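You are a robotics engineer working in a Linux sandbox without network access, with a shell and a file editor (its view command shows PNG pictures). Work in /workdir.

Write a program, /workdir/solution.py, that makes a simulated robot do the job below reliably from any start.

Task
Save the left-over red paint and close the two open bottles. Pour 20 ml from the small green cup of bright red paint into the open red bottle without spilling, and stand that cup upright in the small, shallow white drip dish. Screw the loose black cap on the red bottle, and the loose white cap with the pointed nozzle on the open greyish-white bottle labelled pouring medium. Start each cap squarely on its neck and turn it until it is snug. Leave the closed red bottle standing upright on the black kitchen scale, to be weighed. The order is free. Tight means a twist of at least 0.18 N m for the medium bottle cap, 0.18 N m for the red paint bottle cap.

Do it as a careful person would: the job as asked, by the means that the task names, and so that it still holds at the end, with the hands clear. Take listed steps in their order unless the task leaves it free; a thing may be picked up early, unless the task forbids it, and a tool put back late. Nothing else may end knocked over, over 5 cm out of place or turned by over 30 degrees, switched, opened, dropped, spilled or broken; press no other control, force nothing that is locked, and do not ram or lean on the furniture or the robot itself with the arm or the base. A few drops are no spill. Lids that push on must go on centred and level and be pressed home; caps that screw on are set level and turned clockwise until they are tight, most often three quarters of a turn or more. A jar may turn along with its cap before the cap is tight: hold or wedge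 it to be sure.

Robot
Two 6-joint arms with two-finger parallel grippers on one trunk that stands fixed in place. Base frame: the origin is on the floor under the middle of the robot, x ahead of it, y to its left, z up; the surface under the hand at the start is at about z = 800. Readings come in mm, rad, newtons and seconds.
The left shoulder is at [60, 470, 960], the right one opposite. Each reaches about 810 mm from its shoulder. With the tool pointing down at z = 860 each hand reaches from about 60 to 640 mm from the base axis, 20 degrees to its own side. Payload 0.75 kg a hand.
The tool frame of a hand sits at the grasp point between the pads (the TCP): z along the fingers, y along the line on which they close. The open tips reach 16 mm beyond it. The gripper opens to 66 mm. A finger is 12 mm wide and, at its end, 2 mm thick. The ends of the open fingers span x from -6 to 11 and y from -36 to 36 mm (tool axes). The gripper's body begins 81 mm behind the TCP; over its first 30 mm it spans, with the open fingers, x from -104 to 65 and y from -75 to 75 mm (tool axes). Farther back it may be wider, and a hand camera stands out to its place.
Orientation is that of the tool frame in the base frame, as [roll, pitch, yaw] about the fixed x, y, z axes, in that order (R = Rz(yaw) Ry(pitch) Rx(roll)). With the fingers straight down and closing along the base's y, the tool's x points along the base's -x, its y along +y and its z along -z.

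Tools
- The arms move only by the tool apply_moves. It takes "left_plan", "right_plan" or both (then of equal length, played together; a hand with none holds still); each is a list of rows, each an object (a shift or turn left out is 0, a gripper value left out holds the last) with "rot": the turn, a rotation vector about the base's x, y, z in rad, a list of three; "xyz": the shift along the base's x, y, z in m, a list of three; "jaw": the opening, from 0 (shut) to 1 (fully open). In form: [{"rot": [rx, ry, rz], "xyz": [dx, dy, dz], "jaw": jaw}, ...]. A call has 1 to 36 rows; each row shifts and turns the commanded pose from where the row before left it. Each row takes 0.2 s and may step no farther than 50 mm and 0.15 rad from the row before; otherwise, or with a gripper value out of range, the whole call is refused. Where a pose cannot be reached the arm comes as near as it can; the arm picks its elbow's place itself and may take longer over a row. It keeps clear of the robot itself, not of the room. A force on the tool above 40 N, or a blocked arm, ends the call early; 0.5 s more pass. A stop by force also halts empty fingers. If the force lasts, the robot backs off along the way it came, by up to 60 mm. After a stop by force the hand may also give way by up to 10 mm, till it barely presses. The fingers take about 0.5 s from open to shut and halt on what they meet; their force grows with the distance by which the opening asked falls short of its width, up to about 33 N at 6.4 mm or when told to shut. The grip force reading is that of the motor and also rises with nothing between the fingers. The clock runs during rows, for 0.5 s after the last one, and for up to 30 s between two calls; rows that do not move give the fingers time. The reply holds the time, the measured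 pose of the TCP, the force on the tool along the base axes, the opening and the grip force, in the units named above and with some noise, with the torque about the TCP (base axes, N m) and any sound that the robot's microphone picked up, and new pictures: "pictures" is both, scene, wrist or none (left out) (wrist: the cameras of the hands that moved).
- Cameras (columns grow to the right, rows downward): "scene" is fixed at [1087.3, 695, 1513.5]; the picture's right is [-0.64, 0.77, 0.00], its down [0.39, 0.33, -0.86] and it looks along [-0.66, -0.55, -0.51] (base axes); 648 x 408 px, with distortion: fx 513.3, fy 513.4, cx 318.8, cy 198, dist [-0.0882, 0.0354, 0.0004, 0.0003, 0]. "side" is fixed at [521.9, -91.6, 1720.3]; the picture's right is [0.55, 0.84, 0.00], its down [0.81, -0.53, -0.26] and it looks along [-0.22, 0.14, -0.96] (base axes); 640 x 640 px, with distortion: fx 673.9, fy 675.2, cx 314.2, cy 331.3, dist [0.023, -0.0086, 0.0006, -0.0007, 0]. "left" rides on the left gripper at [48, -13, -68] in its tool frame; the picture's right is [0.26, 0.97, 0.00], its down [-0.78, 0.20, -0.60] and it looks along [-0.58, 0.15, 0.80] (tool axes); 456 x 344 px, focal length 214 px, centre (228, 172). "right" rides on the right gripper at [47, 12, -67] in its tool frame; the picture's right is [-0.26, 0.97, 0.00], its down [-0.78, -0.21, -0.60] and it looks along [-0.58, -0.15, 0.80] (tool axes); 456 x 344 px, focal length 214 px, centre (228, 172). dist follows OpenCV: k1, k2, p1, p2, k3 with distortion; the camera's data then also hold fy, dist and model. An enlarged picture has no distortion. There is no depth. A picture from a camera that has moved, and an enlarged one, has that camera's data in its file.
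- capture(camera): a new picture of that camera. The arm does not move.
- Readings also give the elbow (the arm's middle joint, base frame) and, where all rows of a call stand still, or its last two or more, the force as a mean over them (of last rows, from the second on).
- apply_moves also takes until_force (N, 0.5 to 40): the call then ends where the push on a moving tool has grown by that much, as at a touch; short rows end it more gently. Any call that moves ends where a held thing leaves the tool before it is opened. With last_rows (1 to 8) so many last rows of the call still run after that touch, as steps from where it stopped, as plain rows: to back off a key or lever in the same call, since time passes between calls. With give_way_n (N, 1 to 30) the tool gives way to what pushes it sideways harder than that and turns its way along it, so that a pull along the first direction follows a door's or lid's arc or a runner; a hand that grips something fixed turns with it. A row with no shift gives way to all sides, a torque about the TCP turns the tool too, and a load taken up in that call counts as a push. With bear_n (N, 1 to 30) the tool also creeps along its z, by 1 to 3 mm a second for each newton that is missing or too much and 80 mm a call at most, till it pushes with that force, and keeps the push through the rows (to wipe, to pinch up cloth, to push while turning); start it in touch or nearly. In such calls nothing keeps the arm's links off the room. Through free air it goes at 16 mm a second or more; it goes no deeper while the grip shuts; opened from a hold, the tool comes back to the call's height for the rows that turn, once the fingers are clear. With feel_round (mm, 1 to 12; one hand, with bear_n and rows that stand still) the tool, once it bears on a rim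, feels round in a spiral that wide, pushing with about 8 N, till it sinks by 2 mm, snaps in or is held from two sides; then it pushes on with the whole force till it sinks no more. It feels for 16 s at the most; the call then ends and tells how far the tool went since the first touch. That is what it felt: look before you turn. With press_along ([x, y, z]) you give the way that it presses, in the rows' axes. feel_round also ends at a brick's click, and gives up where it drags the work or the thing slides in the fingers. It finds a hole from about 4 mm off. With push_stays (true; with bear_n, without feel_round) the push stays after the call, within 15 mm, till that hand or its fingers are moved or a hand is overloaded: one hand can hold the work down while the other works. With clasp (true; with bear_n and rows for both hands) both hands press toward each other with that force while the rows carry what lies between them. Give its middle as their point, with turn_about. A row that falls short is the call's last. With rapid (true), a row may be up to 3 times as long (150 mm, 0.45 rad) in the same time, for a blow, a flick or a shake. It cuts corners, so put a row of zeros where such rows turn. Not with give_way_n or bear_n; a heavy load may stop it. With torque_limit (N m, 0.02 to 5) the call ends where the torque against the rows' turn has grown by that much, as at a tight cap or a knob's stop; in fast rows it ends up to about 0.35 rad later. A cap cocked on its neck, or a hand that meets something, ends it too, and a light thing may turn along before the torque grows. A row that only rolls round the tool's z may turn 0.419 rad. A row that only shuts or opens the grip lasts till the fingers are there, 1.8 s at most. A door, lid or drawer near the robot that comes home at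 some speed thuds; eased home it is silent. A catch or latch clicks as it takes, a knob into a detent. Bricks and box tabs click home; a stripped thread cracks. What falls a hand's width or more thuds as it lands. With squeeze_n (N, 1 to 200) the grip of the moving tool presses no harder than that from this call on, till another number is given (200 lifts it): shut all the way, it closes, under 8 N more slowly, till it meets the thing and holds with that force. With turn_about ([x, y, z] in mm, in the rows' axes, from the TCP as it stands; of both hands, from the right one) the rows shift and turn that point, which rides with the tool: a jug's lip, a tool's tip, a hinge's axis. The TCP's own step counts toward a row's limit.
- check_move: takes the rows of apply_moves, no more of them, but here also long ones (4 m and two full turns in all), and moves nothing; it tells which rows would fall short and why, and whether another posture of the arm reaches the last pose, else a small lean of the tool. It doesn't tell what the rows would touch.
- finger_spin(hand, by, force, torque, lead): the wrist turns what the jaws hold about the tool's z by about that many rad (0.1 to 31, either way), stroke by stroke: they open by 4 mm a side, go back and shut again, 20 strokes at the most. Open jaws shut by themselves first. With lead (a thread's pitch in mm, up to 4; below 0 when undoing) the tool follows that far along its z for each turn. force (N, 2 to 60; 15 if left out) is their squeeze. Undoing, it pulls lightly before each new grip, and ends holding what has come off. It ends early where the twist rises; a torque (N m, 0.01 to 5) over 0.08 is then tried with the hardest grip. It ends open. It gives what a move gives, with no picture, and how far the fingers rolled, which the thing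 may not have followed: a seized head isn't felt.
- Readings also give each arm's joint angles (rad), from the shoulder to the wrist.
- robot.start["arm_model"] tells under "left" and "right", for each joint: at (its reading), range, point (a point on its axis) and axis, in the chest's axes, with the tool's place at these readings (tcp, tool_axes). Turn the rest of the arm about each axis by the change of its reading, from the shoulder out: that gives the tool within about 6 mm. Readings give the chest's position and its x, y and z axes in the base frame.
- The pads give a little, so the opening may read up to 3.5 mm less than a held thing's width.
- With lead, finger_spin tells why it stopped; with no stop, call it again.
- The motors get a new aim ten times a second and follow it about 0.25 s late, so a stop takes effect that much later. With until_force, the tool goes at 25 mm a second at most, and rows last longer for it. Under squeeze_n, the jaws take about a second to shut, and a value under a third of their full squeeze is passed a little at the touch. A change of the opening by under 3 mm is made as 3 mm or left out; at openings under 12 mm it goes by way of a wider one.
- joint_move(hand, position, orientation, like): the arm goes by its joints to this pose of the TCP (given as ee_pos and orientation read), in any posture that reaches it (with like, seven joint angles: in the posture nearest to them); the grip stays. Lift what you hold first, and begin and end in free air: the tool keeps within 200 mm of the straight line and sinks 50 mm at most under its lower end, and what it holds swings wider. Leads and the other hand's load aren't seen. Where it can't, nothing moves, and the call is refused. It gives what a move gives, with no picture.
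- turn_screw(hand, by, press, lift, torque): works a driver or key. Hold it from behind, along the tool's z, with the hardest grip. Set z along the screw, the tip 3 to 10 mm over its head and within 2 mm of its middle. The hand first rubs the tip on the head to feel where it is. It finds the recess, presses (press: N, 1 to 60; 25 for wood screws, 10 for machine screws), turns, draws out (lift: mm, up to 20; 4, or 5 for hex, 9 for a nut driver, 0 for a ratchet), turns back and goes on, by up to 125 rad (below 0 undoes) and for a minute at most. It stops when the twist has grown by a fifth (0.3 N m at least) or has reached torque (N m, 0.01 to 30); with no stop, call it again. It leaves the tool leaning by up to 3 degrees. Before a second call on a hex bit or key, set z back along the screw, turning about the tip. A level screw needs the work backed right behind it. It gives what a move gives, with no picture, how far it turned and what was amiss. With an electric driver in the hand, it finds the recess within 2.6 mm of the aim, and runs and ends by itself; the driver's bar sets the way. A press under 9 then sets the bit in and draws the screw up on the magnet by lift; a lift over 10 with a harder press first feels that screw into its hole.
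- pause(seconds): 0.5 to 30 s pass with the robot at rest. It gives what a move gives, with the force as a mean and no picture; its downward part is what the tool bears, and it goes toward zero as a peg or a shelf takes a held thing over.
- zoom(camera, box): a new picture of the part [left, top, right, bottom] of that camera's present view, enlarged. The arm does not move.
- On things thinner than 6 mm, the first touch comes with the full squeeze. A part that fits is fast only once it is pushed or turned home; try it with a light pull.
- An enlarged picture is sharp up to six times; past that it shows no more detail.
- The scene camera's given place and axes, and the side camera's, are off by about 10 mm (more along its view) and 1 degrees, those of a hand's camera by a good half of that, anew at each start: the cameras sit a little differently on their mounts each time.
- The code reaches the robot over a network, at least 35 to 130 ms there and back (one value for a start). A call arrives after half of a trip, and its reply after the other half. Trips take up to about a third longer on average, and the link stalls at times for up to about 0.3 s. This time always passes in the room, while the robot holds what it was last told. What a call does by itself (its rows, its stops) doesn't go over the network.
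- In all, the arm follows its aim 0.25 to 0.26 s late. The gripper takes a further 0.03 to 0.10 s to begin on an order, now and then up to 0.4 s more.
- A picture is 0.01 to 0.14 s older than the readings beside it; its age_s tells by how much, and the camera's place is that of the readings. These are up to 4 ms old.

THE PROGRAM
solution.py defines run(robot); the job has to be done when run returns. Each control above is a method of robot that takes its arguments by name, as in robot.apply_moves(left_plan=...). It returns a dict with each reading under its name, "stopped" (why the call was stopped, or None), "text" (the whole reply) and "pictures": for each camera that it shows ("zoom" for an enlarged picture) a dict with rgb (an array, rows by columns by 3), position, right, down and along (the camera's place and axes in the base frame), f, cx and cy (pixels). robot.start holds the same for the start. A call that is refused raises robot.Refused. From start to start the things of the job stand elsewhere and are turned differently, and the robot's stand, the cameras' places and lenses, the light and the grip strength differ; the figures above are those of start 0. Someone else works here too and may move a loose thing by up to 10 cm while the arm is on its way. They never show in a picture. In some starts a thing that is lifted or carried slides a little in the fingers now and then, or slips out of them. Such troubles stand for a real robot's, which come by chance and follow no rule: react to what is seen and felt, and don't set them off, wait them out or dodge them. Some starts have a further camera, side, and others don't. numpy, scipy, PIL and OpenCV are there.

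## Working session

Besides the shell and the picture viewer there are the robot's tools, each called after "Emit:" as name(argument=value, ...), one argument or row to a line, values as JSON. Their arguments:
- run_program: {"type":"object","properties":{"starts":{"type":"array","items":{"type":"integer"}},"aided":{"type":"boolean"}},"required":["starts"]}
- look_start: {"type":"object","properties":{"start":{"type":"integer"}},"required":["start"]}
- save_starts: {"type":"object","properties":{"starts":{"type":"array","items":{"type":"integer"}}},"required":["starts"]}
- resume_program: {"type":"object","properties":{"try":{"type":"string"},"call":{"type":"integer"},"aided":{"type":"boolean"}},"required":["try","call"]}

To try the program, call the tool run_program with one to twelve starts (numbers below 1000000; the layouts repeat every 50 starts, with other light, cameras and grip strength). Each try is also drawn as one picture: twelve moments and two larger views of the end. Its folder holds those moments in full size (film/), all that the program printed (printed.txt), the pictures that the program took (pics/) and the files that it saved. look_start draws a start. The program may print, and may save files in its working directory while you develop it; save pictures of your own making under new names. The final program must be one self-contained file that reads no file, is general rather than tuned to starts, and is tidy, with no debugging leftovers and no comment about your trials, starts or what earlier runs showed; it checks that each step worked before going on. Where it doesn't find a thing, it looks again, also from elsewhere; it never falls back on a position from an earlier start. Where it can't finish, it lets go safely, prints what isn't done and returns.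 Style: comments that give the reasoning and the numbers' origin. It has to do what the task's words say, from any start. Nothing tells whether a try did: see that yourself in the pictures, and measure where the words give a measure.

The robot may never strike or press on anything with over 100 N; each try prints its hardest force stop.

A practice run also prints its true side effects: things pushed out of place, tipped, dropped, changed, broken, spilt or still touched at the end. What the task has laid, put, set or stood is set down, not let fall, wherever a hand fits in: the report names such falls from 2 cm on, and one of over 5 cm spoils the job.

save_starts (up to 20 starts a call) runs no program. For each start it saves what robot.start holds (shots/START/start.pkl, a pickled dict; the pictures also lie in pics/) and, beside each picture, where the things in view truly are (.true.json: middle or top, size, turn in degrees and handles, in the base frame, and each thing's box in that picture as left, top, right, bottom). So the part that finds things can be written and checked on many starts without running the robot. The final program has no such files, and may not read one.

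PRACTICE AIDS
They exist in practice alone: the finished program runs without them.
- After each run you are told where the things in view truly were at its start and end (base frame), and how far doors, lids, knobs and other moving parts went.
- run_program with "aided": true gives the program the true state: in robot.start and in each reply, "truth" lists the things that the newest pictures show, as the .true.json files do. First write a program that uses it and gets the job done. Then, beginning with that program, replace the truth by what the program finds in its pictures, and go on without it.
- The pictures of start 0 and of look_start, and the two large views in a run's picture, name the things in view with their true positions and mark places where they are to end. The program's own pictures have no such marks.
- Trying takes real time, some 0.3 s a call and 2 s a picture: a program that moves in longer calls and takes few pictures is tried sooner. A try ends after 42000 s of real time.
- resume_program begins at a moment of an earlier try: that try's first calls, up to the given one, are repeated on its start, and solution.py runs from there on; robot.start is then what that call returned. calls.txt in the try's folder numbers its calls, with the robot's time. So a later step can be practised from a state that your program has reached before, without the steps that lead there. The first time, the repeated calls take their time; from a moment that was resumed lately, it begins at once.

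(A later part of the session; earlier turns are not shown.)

```bash
cd /workdir; cat dev/src/60_find.py dev/src/65_scale.py; cat dev/build.sh; cat dev/dbg.py
```

```text
# ---------------------------------------------------------------- finding things

def edge_field(view):
    """Edge strengths (0 to 1) as vectors at twice the edges' angles, so that clutter cancels out."""
    if not hasattr(view, "edges"):
        scale = view.f / max(view.pose.p[2] - TABLE_Z, 150)  # pixels a mm, roughly
        blur = max(0.7, 0.6 * scale)
        tones = np.log(cv2.GaussianBlur(view.rgb.astype(np.float32), None, blur) + 20)
        gy, gx = np.gradient(tones * (2.5 * blur / np.sqrt(3)), axis=(0, 1))
        xx, yy, xy = (gx * gx).sum(2), (gy * gy).sum(2), (gx * gy).sum(2)
        step = np.sqrt(xx + yy) + 1e-4
        field = np.stack([xx - yy, 2 * xy], -1) / (step * (step + 0.06))[..., None]
        view.edges = cv2.GaussianBlur(field.astype(np.float32), None, scale)
    return view.edges


def edge_scores(shape, pose, shifts, views, hidden=None):
    """For each shift of a shape, how well the pictures' edges run along its outline, and how much
    of the outline is in sight (1 for each picture that shows all of it)."""
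    total, sight = np.zeros(len(shifts)), np.zeros(len(shifts))
    for view in views:
        if not view.inside(view.pixels(pose.at(shape.mesh[[0, -1], ::18]) + shifts[::37, None, None])).any():
            continue
        points, vectors = shape.outline(pose.inverse().at(view.pose.p))
        points, vectors = (a[::len(a) // 60 + 1] for a in (pose.at(points), vectors @ pose.R.T))
        tangent = view.pixels(points + vectors) - view.pixels(points)
        weight, angle = norm(tangent) / norm(tangent).sum(), 2 * np.arctan2(tangent[:, 1], tangent[:, 0])
        if hidden:
            weight[hidden(points, view)] = 0
        pixels = view.pixels(points + shifts[:, None])
        inside = view.inside(pixels)
        along = -(sample(edge_field(view), pixels) * np.c_[np.cos(angle), np.sin(angle)]).sum(-1)
        total += along * inside @ weight
        sight += inside @ weight
    return total, sight


def tone_share(thing, pose, views, hidden):
    """The share of a thing's visible part that has one of its kinds of colour."""
    points = pose.at((thing.shape.mesh[::len(thing.shape.mesh) // 10 + 1, ::6] * [0.75, 0.75, 0.9]).reshape(-1, 3))
    hits = []
    for view in views:
        seen = points[~hidden(points, view)]
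        if len(seen):
            rgb = sample(view.rgb, view.pixels(seen)) / view.white + 0.02
            r, g, b = rgb.T
            # The red paint has five times as much red as green or blue, the pink ones about twice.
            kinds = {"red": r > 2.8 * np.maximum(g, b), "green": (g > 1.25 * r) & (g > b), "dark": rgb.max(1) < 0.45,
                     "pale": (rgb.mean(1) > 0.45) & (rgb.min(1) > 0.75 * rgb.max(1))}
            hits += list(np.any([kinds[tone] for tone in thing.tones], 0))
    return np.mean(hits) if hits else 0.0


# The part of the table that the hands can reach, as two corners; nearer by is the dark gap to the robot.
REACH = (230, -500), (830, 500)


class World:
    """Where the things are, kept up to date from pictures."""

    # Likeness runs from about 0.25 to 0.7 for a thing that is there. The best match among all the
    # clutter stays under 0.22, and that at any one empty place under 0.17. Between the black fingers,
    # and before the robot's dark trunk, far less of an outline shows.
    FOUND, STILL_THERE, HELD = 0.24, 0.19, 0.09
    # The cup's white rim scores over 0.5 when its spout is placed rightly, and 0.41 at most otherwise.
    CUP = 0.45

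    def __init__(self, eyes):
        self.eyes = eyes
        self.things = {thing.name: thing for thing in job_things()}
        self.scale, self.cup, self.dish = map(self.things.get, ("scale", "cup", "dish"))

    def others(self, *but):
        return [thing for thing in self.things.values() if thing not in but and thing.pose is not None]

    def hider(self, thing):
        def hidden(points, view):
            eye, out = view.pose.p, ~view.inside(view.pixels(points))
            for body in view.postures + self.others(thing, self.scale):
                if not out.all():
                    out[~out] = body.hides(points[~out], eye)
            return out
        return hidden

    def on_surface(self, places, thing=None):
        """The places, put at the height of the table, the scale or, for the cup, the dish's floor."""
        scale, dish, places = self.scale, self.dish, np.array(places, float)
        places[..., 2] = TABLE_Z + scale.shape.height - 1
        above = scale.pose is not None and scale.shape.depth(scale.pose.inverse().at(places)) > 0
        places[..., 2] = TABLE_Z + scale.shape.height * above
        if thing is self.cup and dish.pose:
            places[..., 2] += DISH_FLOOR * (norm((places - dish.pose.p)[..., :2]) < 7)
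        return places

    def stood(self, thing):
        """A thing's pose, set upright on what is under it."""
        return Pose(self.on_surface(thing.pose.p, thing), rot_z(bearing(thing.pose.R[:, 0])))

    def cup_off_dish(self):
        return norm((self.cup.pose.p - self.dish.pose.p)[:2]) if self.dish.pose and not self.cup.carrier else np.inf

    def cup_in_dish(self):
        """The dish leaves the cup 4 mm of play; a cup that rests on its rim is farther off, or leans."""
        return self.cup_off_dish() < 7 and self.cup.upright

    def clutter(self):
        """The other cups, the canvas and the tools begin some 10 cm beyond the scale. They aren't told
        apart: all there counts as taken up to a cup's height, save round the things of the job."""
        if not self.scale.pose:
            return np.zeros((0, 3))
        x, y = np.meshgrid(self.scale.pose.p[0] + np.arange(220, 400, 25), np.arange(-500, 500, 25))
        points = np.stack([x, y, 0 * x + TABLE_Z + 55], -1).reshape(-1, 3)
        standing = [thing.rest.p for thing in self.others()]
        return points[norm((points[:, None] - standing)[..., :2]).min(1) > 80]

    def likeness(self, thing, pose, views):
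        """How much the pictures look as if the thing had that pose, and how much of it is in sight."""
        hidden = self.hider(thing)
        (total,), (sight,) = edge_scores(thing.shape, pose, np.zeros((1, 3)), views, hidden)
        return total / (sight + 0.3) * min(1, tone_share(thing, pose, views, hidden) / 0.7), sight

    def search(self, thing, views, low, high):
        """Looks for a standing thing between two corners; says whether it was found."""
        steps = np.arange(-48.0, 49, 4)
        shifts = np.stack(np.meshgrid(steps, steps, [0], indexing="ij"), -1).reshape(-1, 3)
        known, thing.pose = thing.pose, None
        # Another place has to look clearly more like it than the one where it was last seen.
        rival = self.likeness(thing, known, views)[0] + 0.08 if known else 0
        # The scale's outline only matches within a few degrees; most likely it stands square.
        for yaws in [[0], np.radians(np.arange(-87, 90, 6))][:1 + (thing is self.scale)]:
            peaks = []
            for x, y, yaw in product(np.arange(low[0] + 50, high[0], 100), np.arange(low[1] + 50, high[1], 100), yaws):
                middle = np.array([x, y, TABLE_Z])
                places = self.on_surface(middle + shifts, thing)
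                total, sight = edge_scores(thing.shape, Pose(middle, rot_z(yaw)), places - middle, views)
                score = (total / (sight + 1)).reshape(len(steps), -1)
                peaks += [(score.flat[k], Pose(places[k], rot_z(yaw)))
                          for k in np.flatnonzero(score == maximum_filter(score, 9))]
            poses = [pose for _, pose in sorted(peaks, key=lambda peak: -peak[0])[:12] if self.room_for(thing, pose)]
            poses = sorted(poses, key=lambda pose: -self.likeness(thing, pose, views)[0])[:2]
            if thing.round and known:
                poses = [Pose(pose.p, known.R) for pose in poses]
            poses = [self.fit(thing, pose, views) for pose in poses]
            for score, pose in by_cost((-self.likeness(thing, pose, views)[0], pose) for pose in poses):
                if -score > self.FOUND and (-score > rival or not self.differ(pose, known)):
                    thing.pose = pose if -score > rival else known
                    return True
        thing.pose = known
        return False

    def room_for(self, thing, pose):
        """Two things can't stand in one place, save the cup in the dish and whatever is on the scale."""
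        return thing is self.scale or pose.p[0] > REACH[0][0] and all(
            norm((pose.p - other.pose.p)[:2]) > 0.6 * (thing.shape.radius + other.shape.radius)
            for other in self.others(thing, self.scale) if {thing, other} != {self.cup, self.dish})

    def fit(self, thing, guess, views):
        """The pose of a standing thing, refined by up to 6 mm."""
        def fitted(pose, spread):
            return fit_outline(thing.shape, pose, views, spread, self.hider(thing))[0]

        def likeness(pose):
            return self.likeness(thing, pose, views)[0]
        give = bool(thing.carrier)  # a hand that holds it on the table may still make it lean
        spread = [3, 3, 0.7 * give, 0.01 * give, 0.01 * give, 0 if thing.round else 6 / thing.shape.radius]
        best = fitted(guess, spread)
        if thing is self.cup and likeness(best) < 1.15 * self.CUP:
            # Its spout may point elsewhere; or one edge of its foot is on the dish's rim, 7 mm higher.
            ways = np.radians(range(0, 360, 40))
            best = max((fitted(best * Pose([0, 0, 0], rot_z(way)), spread) for way in ways), key=likeness)
            leans = (guess * Pose(UP * 4 - 5 * heading(way), turn(0.2 * heading(way + np.pi / 2))) for way in ways)
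            leaning = max((fitted(lean, [3, 3, 1.5, 0.05, 0.05, 0.1]) for lean in leans), key=likeness)
            best = leaning if likeness(leaning) > 1.15 * likeness(best) else best
        return best

    def find_all(self, views, look_closer):
        """Finds every thing that isn't where it was. It may only be hidden there, so look_closer()
        first adds pictures from elsewhere."""
        def still_there():
            return thing.pose and self.likeness(thing, thing.pose, views)[0] > self.FOUND
        for thing in filter(self.in_the_open, self.things.values()):
            if not (still_there() if thing.pose else self.search(thing, views, *REACH)):
                views = views + look_closer()
                if not (still_there() or self.search(thing, views, *REACH)):
                    raise Trouble(f"the {thing.name} is not seen standing anywhere in reach")

    def in_the_open(self, thing):
        """Not in a hand, not screwed on a bottle, and not covered by the cup."""
        return not (thing.carrier or thing.joined or thing is self.dish and self.cup_off_dish() < 20)

    @staticmethod
    def differ(a, b):
        """Whether two poses are so far apart that a plan made for one doesn't hold for the other."""
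        return norm(a.p - b.p) > 10 or norm(a.minus(b)[3:]) > 0.2

    def refresh(self, arm):
        """Checks with a hand's camera and the fixed ones that nothing has been moved, and follows what
        has. Says whether anything had."""
        views = [self.eyes.look(arm)] + [self.eyes.take(name) for name in self.eyes.fixed]
        moved = False
        for thing in filter(self.in_the_open, self.things.values()):
            before = thing.pose
            likeness, sight = self.likeness(thing, before, views)
            if sight > 0.5 and likeness < self.FOUND and self.search(thing, views, before.p - 150, before.p + 150):
                moved |= self.differ(thing.pose, before)
        return moved

    def close_up(self, thing, camera):
        half = thing.shape.height / 2
        return self.eyes.close_up(camera, thing.pose.at(UP * half), np.hypot(half, thing.shape.radius) + 12)

    def close_ups(self, thing, arms):
        cameras = [arm.name for arm in arms] + list(self.eyes.fixed)
        return list(filter(None, (self.close_up(thing, camera) for camera in cameras)))

    def line_up(self, thing, arm):
        """Where a hand's camera sees no table, a standing thing serves as its landmark instead. That
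        only tells the hand's error across the line of sight, which is the one that fingers can't afford."""
        view = self.close_up(thing, arm.name)
        sight = thing.pose.at(UP * thing.shape.height / 2) - self.eyes.camera_pose(arm.name).p
        across = unit(np.cross(UP, sight))
        # One fit reaches 6 mm, and in this posture the calibration can be off by twice that.
        fits = [fit_outline(thing.shape, thing.pose.shifted(across * off), [view] if view else [], [3, 3, 0, 0, 0, 0],
                            self.hider(thing)) for off in range(-18, 19, 6)]
        seen, strength = max(fits, key=lambda fit: fit[1])
        if strength < 0.3:  # it is 0.4 to 0.6 for a bottle that is there
            raise Trouble(f"the {thing.name} is not seen before the {arm.name} hand")
        view.pose = view.pose.shifted(across * (across @ (thing.pose.p - seen.p)))
        sureness = np.r_[across, np.cross(sight, across)] / 0.5  # an outline is good to half a millimetre
        arm.cal.anchor(view, np.outer(sureness, sureness))

    def measure(self, thing, *arms):
        """Refines a standing thing's pose from close-ups. Says whether that changed it much."""
        views, before = self.close_ups(thing, arms), thing.pose
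        pose = self.fit(thing, self.stood(thing), views)
        if self.likeness(thing, pose, views)[0] < (self.CUP if thing is self.cup else self.STILL_THERE):
            raise Trouble(f"the {thing.name} is not seen standing where it should")
        thing.pose = pose
        return self.differ(pose, before)

    def measure_held(self, thing, *arms):
        """Refines how a thing lies in the fingers: nearly as gripped, or slid down and turned between
        them. Says whether that changed its pose much."""
        views, guess, hidden = self.close_ups(thing, arms), thing.pose, self.hider(thing)
        tool, twist = thing.carrier.pose, 0 if thing.round else 1
        across, slid = unit(np.cross(tool.R[:, 1], guess.axis)), []
        shifts = np.array([a * across + b * guess.axis for a in np.arange(-8, 9, 2) for b in np.arange(-6, 7, 1.5)])
        # Each step of the turn moves the thing's far end by 3.5 mm, about what the outline can be off and still score.
        step = 3.5 / max(thing.shape.height, 45)
        for drop, angle in product((0, 12, 24), step * np.arange(-round(0.65 / step), round(0.65 / step) + 1)):
            pose = guess.shifted(-drop * guess.axis).turned_about(tool.at(PAD), turn(tool.R[:, 1] * angle))
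            total, sight = edge_scores(thing.shape, pose, shifts, views, hidden)
            score = total / (sight + 0.3)
            slid.append((-score.max(), pose.shifted(shifts[score.argmax()])))
        near = fit_outline(thing.shape, guess, views, [1.2, 1.2, 1.2, 0.025, 0.025, 0.025 * twist], hidden)[0]
        far = fit_outline(thing.shape, cheapest(slid)[1], views, [1.5, 1.5, 1.5, 0.04, 0.04, 0.1 * twist], hidden)[0]
        likeness = [self.likeness(thing, each, views)[0] for each in (near, far)]
        if max(likeness) < self.HELD:
            raise Trouble(f"the {thing.name} is not seen between the fingers")
        thing.pose = far if likeness[1] > 1.15 * likeness[0] else near
        return self.differ(thing.pose, guess)


# ---------------------------------------------------------------- the scale's display

# Places on the scale, from the middle of its foot; the display (60 x 24 mm) is at the robot's end.
DISPLAY, PAN = np.array([-88.0, 0, 18]), np.array([18.0, 0, 18])

# The display's figures 0 to 9, each 11 x 14.4 mm, as ink (0 to 9) in 7 x 9 cells.
FIGURES = """
    0389840 0168500 0489840 0489850 0004870 1888882 0279840 4888885 0589850 0489840
    1873692 2879500 3963792 3973693 0018880 2952221 1884692 2444594 2961594 2973792
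    3940294 2329500 2410493 2310394 0076780 2940000 3930110 0000770 3940394 4930295
    4930196 0029500 0001782 0014781 0481780 3978860 5947740 0004920 1784781 4930296
    4930196 0029500 0017940 0039840 1830780 3863694 5974793 0018600 0587861 1985896
    4930196 0029500 0288300 0001495 6833883 0000197 5930295 0059200 4930296 0266396
    2950394 0029500 1882000 4620196 7888998 3510296 3930295 0088000 5920197 1310394
    0785881 2459743 5976663 3985794 0000780 3975793 1884792 0197000 3973694 1985881
    0168720 3766674 4777774 0378740 0000560 0378730 0268730 0174000 0378740 0378620"""


def read_display(view, scale):
    """The grams that a picture shows on the scale with that pose, or None. With the bottle on it they
    have three figures; asking for all three keeps a partly hidden number from being misread."""
    def standard(cells):
        return unit(cells - cells.mean(-1, keepdims=True) + 1e-6)
    # The display and its surroundings, 5 values a mm and upright as seen from the robot.
    right, down = np.meshgrid(np.arange(-34, 34, 0.2), np.arange(-18, 16, 0.2))
    pixels = view.pixels(scale.at(np.stack([-down, -right, 0 * right], -1) + DISPLAY))
    grey = sample(view.rgb.astype(np.float32).mean(2), pixels)
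    # Ink is what is darker than its surroundings and under 5 mm wide, which holds under a glare too.
    ink = cv2.morphologyEx(cv2.GaussianBlur(grey, None, 1.5), cv2.MORPH_BLACKHAT, np.ones((25, 25)))
    cells = cv2.blur(ink, (8, 8))
    figures = np.array([list(word) for word in FIGURES.split()], float).reshape(9, 10, 7).swapaxes(0, 1)
    figures = standard(figures.reshape(10, 63))
    shifts = np.array(list(product(np.arange(-4.8, 5, 0.4), repeat=2)))  # for the errors of the poses
    grid = np.stack(np.meshgrid((np.arange(7) + 0.5) * 11 / 7, (np.arange(9) + 0.5) * 1.6), -1).reshape(63, 2)
    corners = np.array([(7.4 + 11 * k, 6.8) for k in range(3)])  # the number and its "g" are centred together
    match = standard(sample(cells, 5 * (shifts[:, None, None] + corners[:, None] + grid))) @ figures.T
    best = match[match.max(2).sum(1).argmax()]
    second, first = np.sort(best)[:, -2:].T
    if first.min() < 0.82 or (first - second).min() < 0.02:  # the right figure scores over 0.9 in a sharp picture
        return None
    return int(best.argmax(1) @ [100, 10, 1])


#!/bin/bash
# build.sh [extra files]: library (+ extras) -> solution.py
cd /workdir; cat dev/src/*.py > dev/lib.py; cat dev/lib.py "$@" > solution.py; python3 -m py_compile solution.py


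# ---- development helpers
import pickle, time, io, traceback, os
np.set_printoptions(suppress=True,precision=2,linewidth=170)
LOG=[]; TAG=['']; CALLS=[0]; MOVES=[]; NOTES=[]; JOB=[None]; TRUTH={}
TRUE={'scale':'kitchen scale','cup':'red paint cup','dish':'shallow drip dish','red bottle':'red paint bottle','medium bottle':'pouring medium bottle','black cap':'red paint bottle cap','white cap':'medium bottle cap'}
class _Pickler(pickle.Pickler):
    def persistent_id(self,o):
        if o is ROBOT[0] and o is not None: return 'robot'
        if isinstance(o,type) and globals().get(o.__name__) is o and o.__name__ not in ('Rotation','product'): return 'class '+o.__name__
class _Unpickler(pickle.Unpickler):
    def persistent_load(self,k): return ROBOT[0] if k=='robot' else globals()[k[6:]]
ROBOT=[None]
def save(path,o):
    with open(path,'wb') as f: _Pickler(f).dump(o)
def restore(path): return _Unpickler(open(path,'rb')).load()
def now(): return JOB[0].link.readings.get('time_s',0) if JOB[0] else 0
def note(*a):
    NOTES.append('%6.1f #%d '%(now(),CALLS[0])+' '.join(str(x) for x in a))
    with open('notes.txt','a') as f: f.write(NOTES[-1]+'\n')
_take=Eyes.take
def _logged(self,name,box=None):
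    v=_take(self,name,box); v.time=self.link.readings.get('time_s'); v.tag=TAG[0]; v.box=box; v.call=CALLS[0]; v.fits=[]
    LOG.append(v)
    if len(LOG)>45: LOG[-46]=light(LOG[-46])
    return v
Eyes.take=_logged
_call=Link.call
def _counted(self,control,**a):
    CALLS[0]+=1
    r=_call(self,control,**a)
    for t in r.get('truth') or []: TRUTH[t['name']]=dict(t,call=CALLS[0])
    if 'sound' in r.get('text','').lower() or 'hear' in r.get('text','').lower(): note('SOUND',[l for l in r['text'].split('\n') if 'sound' in l.lower() or 'hear' in l.lower()])
    return r
Link.call=_counted
_send=Arm.send
def _tracked(self,rows,**o):
    q0=self.read_joints(); s=None
    try: _send(self,rows,**o)
    except Trouble as e: s=str(e); note('STOPPED',s,self.pose.p); raise
    finally: MOVES.append(dict(arm=self.name,n=len(rows),q0=q0,q=self.read_joints(),cmd=self.command,lags=self.lags.copy(),pose=self.pose,gap=self.gap,o=o,stopped=s,F=self.reading('wrist_force'),T=self.reading('wrist_torque'),tag=TAG[0],t=now(),call=CALLS[0]))
Arm.send=_tracked
def vs_truth(thing):
    t=TRUTH.get(TRUE[thing.name])
    if not t or CALLS[0]-t['call']>5 or 'centre' not in t: return ''
    return 'true-mine %s tilt %s'%((np.array(t['centre'])-thing.pose.at(UP*thing.shape.height/2)).round(1),t.get('tilt'))
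def _traced(cls,name,after=None):
    f=getattr(cls,name)
    def g(self,*a,**k):
        old=TAG[0]; TAG[0]=name+':'+','.join(getattr(x,'name','') for x in a if hasattr(x,'name')); n=len(LOG); t0=time.process_time()
        before=a[0].pose if a and isinstance(a[0],Thing) else None
        try:
            r=f(self,*a,**k)
            note(TAG[0],after(self,a,r,before) if after else '','cpu %.0f'%(time.process_time()-t0) if time.process_time()-t0>4 else '')
            return r
        except Trouble as e:
            note(TAG[0],'TROUBLE',e); raise
        finally:
            if cls is World:
                for v in LOG[n:]: v.fits=[(t.shape,t.pose) for t in ([a[0]] if before else self.others())]
            TAG[0]=old
    setattr(cls,name,g)
def _m(self,a,r,before):
    d=a[0].pose.minus(before)
    return 'at %s moved %s %s deg tilt %.1f like %.2f %s'%(a[0].pose.p.round(1),d[:3].round(1),np.degrees(d[3:]).round(1),np.degrees(np.arccos(min(1,a[0].pose.axis[2]))),LIKE[0],vs_truth(a[0]))
LIKE=[0]
_like=World.likeness
def _l(self,*a):
    r=_like(self,*a); LIKE[0]=r[0]; return r
World.likeness=_l
_traced(World,'measure',_m); _traced(World,'measure_held',_m)
_traced(World,'refresh',lambda s,a,r,b:r)
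_traced(World,'search',lambda s,a,r,b:'%s %s %s'%(r,a[0].pose and a[0].pose.p.round(),vs_truth(a[0]) if r else ''))
_traced(Arm,'jaws',lambda s,a,r,b:'%s %s -> %.1f F %s'%(s.name,a,s.gap,s.reading('finger_force')))
for _n in ('carry','put','release','take','check_standing'): _traced(Hands,_n)
_traced(Job,'weigh',lambda s,a,r,b:'%s %s'%(r,a[0][0]))
_traced(Job,'tip',lambda s,a,r,b:'%.1f -> %.1f'%(a[2],a[3]))
_bear=Arm.bear
def _b(self,*a,**k):
    p0=self.pose.p; r0=self.rolled; r=_bear(self,*a,**k)
    note('  bear',self.name,np.round(a,2),k,'moved',(self.pose.p-p0).round(1),'z %.1f rolled %.2f'%(self.pose.p[2],self.rolled-r0),'T',self.reading('wrist_torque'),r and r[24:70]); return r
Arm.bear=_b
_settle=Arm.settle
def _s(self,goal,*a,**k):
    n=CALLS[0]; off=Pose(k.get('point',a[1] if len(a)>1 else (0,0,0))); m0=(goal*off).minus(self.pose*off); _settle(self,goal,*a,**k); m=(goal*off).minus(self.pose*off)
    note('  settle',self.name,(goal*off).p.round(),m0[:3].round(1),'->',m[:3].round(1),'%.1fdeg'%np.degrees(norm(m[3:])),'n',CALLS[0]-n,'F',np.round(self.reading('wrist_force')))
Arm.settle=_s
def light(v):
    if v.rgb.ndim<3: return v
    w=View.__new__(View); w.__dict__.update({k:x for k,x in v.__dict__.items() if k!='edges'})
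    w.rgb=cv2.imencode('.jpg',v.rgb,[cv2.IMWRITE_JPEG_QUALITY,96,cv2.IMWRITE_JPEG_SAMPLING_FACTOR,cv2.IMWRITE_JPEG_SAMPLING_FACTOR_444])[1]; return w
def dump():
    save('log.pkl',[light(v) for v in LOG]); save('moves.pkl',MOVES)
RESUME=None; STOP=None
_steps=Job.steps
def _steps_(self):
    JOB[0]=self; steps=_steps(self); first=0
    def wrapped(k,n,f):
        def g():
            if k==STOP: raise KeyboardInterrupt
            note('=====',k,n)
            if k: save('state_%d.pkl'%k,(self,k,CALLS[0]))
            try: return f()
            except Trouble: raise
            except Exception: note(traceback.format_exc()[-900:]); print('BUG',traceback.format_exc()[-400:]); raise
        return g
    return [(n,wrapped(k,n,f)) for k,(n,f) in enumerate(steps)][getattr(self,'first',0):]
Job.steps=_steps_
_run=run; _Job=Job
def run(robot):
    ROBOT[0]=robot
    if RESUME:
        job,k,CALLS[0]=restore(RESUME); job.first=k; job.link.readings.update(robot.start)
        Job.__init__=lambda self,robot:None
        Job.__new__=lambda cls,*a:job if a else object.__new__(cls)
    try: _run(robot)
    except KeyboardInterrupt: pass
    except Exception: print(traceback.format_exc()[-900:])
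    finally: dump(); print('time',now(),'calls',CALLS[0],'pics',len(LOG),'cpu',round(time.process_time()))
```

```bash
cd /workdir; dev/build.sh dev/dbg.py; wc -l solution.py; pgrep -af mock
```

```text
2306 solution.py
```

Emit:
run_program(
  starts=[96,97,98,99,56,57],
  aided=false,
)

```text
start 96: the program ran to its end; ended at 1169 s after 730 calls; force stops 0; side effects: none; picture: runs/047_start96/film.png
truly, at the start (base frame, mm): red paint cup middle [291.0, 6.0, 827.0], turned 47.0 degrees; red paint bottle middle [416.0, -50.0, 874.0], turned -37.0 degrees; shallow drip dish middle [442.0, 70.0, 806.0], turned 99.0 degrees; pouring medium bottle middle [450.0, -295.0, 880.0], turned 111.0 degrees; kitchen scale pan top [398.0, 250.0, 818.0], turned -90.0 degrees; medium bottle cap middle [370.0, -250.0, 823.0], turned -90.0 degrees; kitchen scale tare button middle [294.0, 195.0, 819.0], slid to -0.0 (shut 0.0, open 2.0); red paint bottle cap middle [360.0, -140.0, 808.0], turned -90.0 degrees; kitchen scale middle [380.0, 250.0, 809.0], turned -90.0 degrees
truly, at the end (base frame, mm): red paint cup middle [439.0, 74.0, 831.0], turned 121.0 degrees; red paint bottle middle [399.0, 248.0, 892.0], turned -15.0 degrees; shallow drip dish middle [440.0, 75.0, 806.0], turned 100.0 degrees; pouring medium bottle middle [451.0, -297.0, 880.0], turned 101.0 degrees; medium bottle cap middle [451.0, -297.0, 972.0], turned 139.0 degrees; red paint bottle cap middle [399.0, 248.0, 962.0], turned -175.0 degrees; turntable middle [400.0, 680.0, 866.0], turned to -0.0 degrees (shut 0.0, open 360.0); small empty cup middle [300.0, -660.0, 827.0], turned -90.0 degrees; kitchen scale middle [380.0, 250.0, 809.0], turned -90.0 degrees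; kitchen scale tare button middle [294.0, 195.0, 819.0], slid to -0.0 (shut 0.0, open 2.0); empty pouring cup middle [620.0, 470.0, 842.0], turned -90.0 degrees
truly, parts that move: kitchen scale tare button slides from 0 (shut) to 2 (open) mm: -0 at the start, -0 to -0 on the way, -0 at the end; turntable turns from 0 (shut) to 360 (open) degrees: -0 at the start, -0 to -0 on the way, -0 at the end; airbrush trigger slides from 0 (shut) to 4 (open) mm: -0 at the start, -0 to -0 on the way, -0 at the end
18.8 ml poured
Trying to stand the cup in the dish: the cup can't be set down there as it is held
Trying to put the medium bottle back: the right arm was stopped in row 7 (right hand): the held thing left the tool; the commanded pose is now the measured one
time 1167.2 calls 730 pics 308 cpu 250

start 97: the program ran to its end; ended at 1000 s after 613 calls; force stops 0; side effects: none; picture: runs/047_start97/film.png
truly, at the start (base frame, mm): red paint cup middle [290.0, -19.0, 827.0], turned -118.0 degrees; red paint bottle middle [394.0, -19.0, 874.0], turned 168.0 degrees; shallow drip dish middle [406.0, 65.0, 806.0], turned -166.0 degrees; pouring medium bottle middle [460.0, -287.0, 880.0], turned -142.0 degrees; kitchen scale pan top [398.0, 250.0, 818.0], turned -90.0 degrees; red paint bottle cap middle [360.0, -140.0, 808.0], turned -90.0 degrees; turntable middle [400.0, 680.0, 866.0], turned to -0.0 degrees (shut 0.0, open 360.0); medium bottle cap middle [370.0, -250.0, 823.0], turned -90.0 degrees; turntable base middle [400.0, 680.0, 826.0], turned -90.0 degrees; kitchen scale middle [380.0, 250.0, 809.0], turned -90.0 degrees; kitchen scale tare button middle [294.0, 195.0, 819.0], slid to -0.0 (shut 0.0, open 2.0)
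truly, at the end (base frame, mm): red paint cup middle [406.0, 63.0, 831.0], turned -162.0 degrees; red paint bottle middle [399.0, 249.0, 892.0], turned 159.0 degrees; shallow drip dish middle [406.0, 65.0, 806.0], turned -166.0 degrees; pouring medium bottle middle [461.0, -286.0, 880.0], turned -147.0 degrees; kitchen scale pan top [398.0, 250.0, 818.0], turned -90.0 degrees; medium bottle cap middle [461.0, -286.0, 972.0], turned 121.0 degrees; red paint bottle cap middle [399.0, 249.0, 962.0], turned 158.0 degrees; turntable middle [400.0, 680.0, 866.0], turned to -0.0 degrees (shut 0.0, open 360.0); small empty cup middle [300.0, -660.0, 827.0], turned -90.0 degrees; turntable base middle [400.0, 680.0, 826.0], turned -90.0 degrees; kitchen scale middle [380.0, 250.0, 809.0], turned -90.0 degrees; kitchen scale tare button middle [294.0, 195.0, 819.0], slid to -0.0 (shut 0.0, open 2.0); empty pouring cup middle [620.0, 470.0, 842.0], turned -90.0 degrees
truly, parts that move: turntable turns from 0 (shut) to 360 (open) degrees: -0 at the start, -0 to -0 on the way, -0 at the end; kitchen scale tare button slides from 0 (shut) to 2 (open) mm: -0 at the start, -0 to -0 on the way, -0 at the end; airbrush trigger slides from 0 (shut) to 4 (open) mm: -0 at the start, -0 to -0 on the way, -0 at the end
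18.8 ml poured
Trying to close the red bottle: the red bottle is not seen standing where it should
time 998.4 calls 613 pics 257 cpu 221

start 98: the program ran to its end; ended at 893 s after 560 calls; force stops 0; side effects: none; picture: runs/047_start98/film.png
truly, at the start (base frame, mm): red paint cup middle [309.0, 142.0, 827.0], turned 59.0 degrees; red paint bottle middle [378.0, 18.0, 874.0], turned 61.0 degrees; shallow drip dish middle [554.0, 136.0, 806.0], turned 57.0 degrees; pouring medium bottle middle [482.0, -205.0, 880.0], turned -111.0 degrees; kitchen scale pan top [398.0, 300.0, 818.0], turned -90.0 degrees; kitchen scale tare button middle [294.0, 245.0, 819.0], slid to -0.0 (shut 0.0, open 2.0); red paint bottle cap middle [360.0, -90.0, 808.0], turned -90.0 degrees; medium bottle cap middle [370.0, -200.0, 823.0], turned -90.0 degrees; kitchen scale middle [380.0, 300.0, 809.0], turned -90.0 degrees
truly, at the end (base frame, mm): red paint cup middle [554.0, 137.0, 831.0], turned 104.0 degrees; red paint bottle middle [397.0, 300.0, 892.0], turned 81.0 degrees; shallow drip dish middle [554.0, 136.0, 806.0], turned 57.0 degrees; pouring medium bottle middle [482.0, -205.0, 880.0], turned -111.0 degrees; kitchen scale pan top [398.0, 300.0, 818.0], turned -90.0 degrees; red paint bottle cap middle [397.0, 300.0, 962.0], turned -92.0 degrees; small empty cup middle [300.0, -610.0, 827.0], turned -90.0 degrees; medium bottle cap middle [482.0, -205.0, 972.0], turned 149.0 degrees; kitchen scale middle [380.0, 300.0, 809.0], turned -90.0 degrees; kitchen scale tare button middle [294.0, 245.0, 819.0], slid to -0.0 (shut 0.0, open 2.0); turntable middle [400.0, 730.0, 866.0], turned to -0.0 degrees (shut 0.0, open 360.0); turntable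 base middle [400.0, 730.0, 826.0], turned -90.0 degrees; empty pouring cup middle [620.0, 520.0, 842.0], turned -90.0 degrees; air hose middle [591.0, -565.0, 804.0]
truly, parts that move: kitchen scale tare button slides from 0 (shut) to 2 (open) mm: -0 at the start, -0 to -0 on the way, -0 at the end; turntable turns from 0 (shut) to 360 (open) degrees: -0 at the start, -0 to -0 on the way, -0 at the end; airbrush trigger slides from 0 (shut) to 4 (open) mm: -0 at the start, -0 to -0 on the way, -0 at the end
19.5 ml poured
time 891.2 calls 560 pics 240 cpu 214

start 99: the program ran to its end; ended at 1040 s after 627 calls; force stops 0; side effects: none; picture: runs/047_start99/film.png
truly, at the start (base frame, mm): red paint cup middle [407.0, 131.0, 827.0], turned -55.0 degrees; red paint bottle middle [278.0, 104.0, 874.0], turned -116.0 degrees; shallow drip dish middle [624.0, 135.0, 806.0], turned -156.0 degrees; pouring medium bottle middle [432.0, -9.0, 880.0], turned -66.0 degrees; kitchen scale pan top [398.0, 350.0, 818.0], turned -90.0 degrees; kitchen scale tare button middle [294.0, 295.0, 819.0], slid to -0.0 (shut 0.0, open 2.0); small empty cup middle [300.0, -560.0, 827.0], turned -90.0 degrees; kitchen scale middle [380.0, 350.0, 809.0], turned -90.0 degrees; yellow paint bottle cap middle [340.0, -830.0, 944.0], turned -89.0 degrees; red paint bottle cap middle [360.0, -40.0, 808.0], turned -90.0 degrees
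truly, at the end (base frame, mm): red paint cup middle [626.0, 134.0, 831.0], turned -17.0 degrees; red paint bottle middle [398.0, 349.0, 892.0], turned -75.0 degrees; shallow drip dish middle [625.0, 133.0, 806.0], turned -156.0 degrees; pouring medium bottle middle [431.0, -10.0, 880.0], turned -72.0 degrees; kitchen scale pan top [398.0, 350.0, 818.0], turned -90.0 degrees; red paint bottle cap middle [398.0, 349.0, 962.0], turned -15.0 degrees; small empty cup middle [300.0, -560.0, 827.0], turned -90.0 degrees; kitchen scale middle [380.0, 350.0, 809.0], turned -90.0 degrees; kitchen scale tare button middle [294.0, 295.0, 819.0], slid to -0.0 (shut 0.0, open 2.0); yellow paint bottle cap middle [340.0, -830.0, 944.0], turned -89.0 degrees; turntable middle [400.0, 780.0, 866.0], turned to -0.0 degrees (shut 0.0, open 360.0); turquoise paint bottle cap middle [450.0, -830.0, 944.0], turned -68.0 degrees; air hose middle [591.0, -515.0, 804.0]; empty pouring cup middle [620.0, 570.0, 842.0], turned -90.0 degrees; yellow paint bottle middle [340.0, -830.0, 874.0], turned -89.0 degrees
truly, parts that move: kitchen scale tare button slides from 0 (shut) to 2 (open) mm: -0 at the start, -0 to -0 on the way, -0 at the end; turntable turns from 0 (shut) to 360 (open) degrees: -0 at the start, -0 to -0 on the way, -0 at the end; airbrush trigger slides from 0 (shut) to 4 (open) mm: -0 at the start, -0 to -0 on the way, -0 at the end
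20.3 ml poured
time 1037.9 calls 627 pics 271 cpu 249

start 56: the program ran to its end; ended at 854 s after 544 calls; force stops 0; side effects: none; picture: runs/047_start56/film.png
truly, at the start (base frame, mm): red paint cup middle [374.0, 81.0, 827.0], turned 139.0 degrees; red paint bottle middle [473.0, 43.0, 874.0], turned 159.0 degrees; shallow drip dish middle [452.0, 171.0, 806.0], turned -90.0 degrees; pouring medium bottle middle [516.0, -197.0, 880.0], turned 8.0 degrees; kitchen scale pan top [448.0, 300.0, 818.0], turned -90.0 degrees; kitchen scale tare button middle [344.0, 245.0, 819.0], slid to -0.0 (shut 0.0, open 2.0); red paint bottle cap middle [410.0, -90.0, 808.0], turned -90.0 degrees; medium bottle cap middle [420.0, -200.0, 823.0], turned -90.0 degrees; kitchen scale middle [430.0, 300.0, 809.0], turned -90.0 degrees
truly, at the end (base frame, mm): red paint cup middle [451.0, 170.0, 831.0], turned 180.0 degrees; red paint bottle middle [450.0, 299.0, 892.0], turned -176.0 degrees; shallow drip dish middle [452.0, 171.0, 806.0], turned -90.0 degrees; pouring medium bottle middle [515.0, -198.0, 880.0], turned 2.0 degrees; kitchen scale pan top [448.0, 300.0, 818.0], turned -90.0 degrees; red paint bottle cap middle [450.0, 299.0, 962.0], turned -112.0 degrees; small empty cup middle [350.0, -610.0, 827.0], turned -90.0 degrees; kitchen scale middle [430.0, 300.0, 809.0], turned -90.0 degrees; kitchen scale tare button middle [344.0, 245.0, 819.0], slid to -0.0 (shut 0.0, open 2.0); medium bottle cap middle [515.0, -198.0, 972.0], turned 147.0 degrees; turntable middle [450.0, 730.0, 866.0], turned to -0.0 degrees (shut 0.0, open 360.0); turntable base middle [450.0, 730.0, 826.0], turned -90.0 degrees
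truly, parts that move: kitchen scale tare button slides from 0 (shut) to 2 (open) mm: -0 at the start, -0 to -0 on the way, -0 at the end; turntable turns from 0 (shut) to 360 (open) degrees: -0 at the start, -0 to -0 on the way, -0 at the end; airbrush trigger slides from 0 (shut) to 4 (open) mm: -0 at the start, -0 to -0 on the way, -0 at the end
18.8 ml poured
time 852.5 calls 544 pics 241 cpu 203

start 57: the program ran to its end; ended at 928 s after 598 calls; force stops 0; side effects: none; picture: runs/047_start57/film.png
truly, at the start (base frame, mm): red paint cup middle [386.0, 43.0, 827.0], turned 136.0 degrees; red paint bottle middle [299.0, -89.0, 874.0], turned 177.0 degrees; shallow drip dish middle [569.0, -15.0, 806.0], turned -64.0 degrees; pouring medium bottle middle [464.0, -125.0, 880.0], turned -135.0 degrees; kitchen scale pan top [398.0, 200.0, 818.0], turned -90.0 degrees; turntable middle [400.0, 630.0, 866.0], turned to -0.0 degrees (shut 0.0, open 360.0); red paint bottle cap middle [360.0, -190.0, 808.0], turned -90.0 degrees; medium bottle cap middle [370.0, -300.0, 823.0], turned -90.0 degrees; turntable base middle [400.0, 630.0, 826.0], turned -90.0 degrees; kitchen scale middle [380.0, 200.0, 809.0], turned -90.0 degrees
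truly, at the end (base frame, mm): red paint cup middle [569.0, -15.0, 831.0], turned 140.0 degrees; red paint bottle middle [398.0, 199.0, 892.0], turned -170.0 degrees; shallow drip dish middle [569.0, -15.0, 806.0], turned -64.0 degrees; pouring medium bottle middle [465.0, -125.0, 880.0], turned -135.0 degrees; kitchen scale pan top [398.0, 200.0, 818.0], turned -90.0 degrees; turntable middle [400.0, 630.0, 866.0], turned to -0.0 degrees (shut 0.0, open 360.0); red paint bottle cap middle [398.0, 199.0, 962.0], turned -117.0 degrees; turntable base middle [400.0, 630.0, 826.0], turned -90.0 degrees; small empty cup middle [300.0, -710.0, 827.0], turned -90.0 degrees; medium bottle cap middle [465.0, -125.0, 972.0], turned 165.0 degrees; kitchen scale middle [380.0, 200.0, 809.0], turned -90.0 degrees; empty pouring cup middle [620.0, 420.0, 842.0], turned -90.0 degrees; kitchen scale tare button middle [294.0, 145.0, 819.0], slid to -0.0 (shut 0.0, open 2.0)
truly, parts that move: turntable turns from 0 (shut) to 360 (open) degrees: -0 at the start, -0 to -0 on the way, -0 at the end; kitchen scale tare button slides from 0 (shut) to 2 (open) mm: -0 at the start, -0 to -0 on the way, -0 at the end; airbrush trigger slides from 0 (shut) to 4 (open) mm: -0 at the start, -0 to -0 on the way, -0 at the end
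19.5 ml poured
time 926.6 calls 598 pics 262 cpu 206
```

```bash
cd /workdir; ls runs/047_start96; cat dev/nt.sh; grep -n -i "trouble\|STOPPED\|=====\|SOUND" runs/047_start96/notes.txt | cut -c1-200; echo; grep -n -i "trouble\|STOPPED\|=====\|SOUND" runs/047_start97/notes.txt | cut -c1-200
```

```text
calls.txt
film
film.png
log.pkl
moves.pkl
notes.txt
pics
printed.txt
solution.py
state_1.pkl
state_2.pkl
state_3.pkl
state_4.pkl
state_5.pkl
state_6.pkl
state_7.pkl
#!/bin/bash
# nt.sh RUN from to : notes, weighings folded
sed -n "/===== $2/,/===== $3/p" /workdir/runs/$1/notes.txt | awk '{if ($3=="weigh:") printf "%s%s ",$4,($5=="right"||$5=="left")?"":substr($5,1,2); else print}' | cut -c1-${4:-190}
1:   0.0 #0 ===== 0 find the things
9:  49.5 #29 ===== 1 pour 20 ml into the red bottle
101: 334.0 #191 ===== 2 stand the cup in the dish
121: 396.1 #239 put:left,dish TROUBLE the cup can't be set down there as it is held
133: 435.8 #274 ===== 2 stand the cup in the dish
158: 497.2 #321 ===== 3 close the red bottle
220: 711.4 #439 ===== 4 stand the red bottle on the scale
244: 792.3 #495 ===== 5 close the medium bottle
314:1051.5 #638 STOPPED the left arm balked with its wrist straight [ 475.94   65.19 1006.56]
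318:1056.8 #642 ===== 6 put the medium bottle back
326:1083.2 #660 STOPPED the right arm was stopped in row 7 (right hand): the held thing left the tool; the commanded pose is now the measured one [ 404.02 -119.76  991.72]
327:1083.2 #660 take:medium bottle TROUBLE the right arm was stopped in row 7 (right hand): the held thing left the tool; the commanded pose is now the measured one
330:1092.2 #672 ===== 6 put the medium bottle back
354:1167.2 #722 ===== 7 see that all is still in place

1:   0.0 #0 ===== 0 find the things
9:  46.2 #29 ===== 1 pour 20 ml into the red bottle
95: 279.7 #175 ===== 2 stand the cup in the dish
110: 313.2 #204 ===== 3 close the red bottle
171: 512.3 #323 measure:red bottle TROUBLE the red bottle is not seen standing where it should
172: 518.1 #328 measure:red bottle,right TROUBLE the red bottle is not seen standing where it should
173: 518.1 #328 check_standing:red bottle TROUBLE the red bottle is not seen standing where it should
175: 579.1 #358 ===== 3 close the red bottle
193: 654.7 #396 STOPPED the left arm balked with its wrist straight [418.99 146.79 982.3 ]
197: 659.4 #400 ===== 4 stand the red bottle on the scale
221: 716.6 #440 ===== 5 close the medium bottle
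285: 934.7 #561 ===== 6 put the medium bottle back
309: 998.4 #605 ===== 7 see that all is still in place
```

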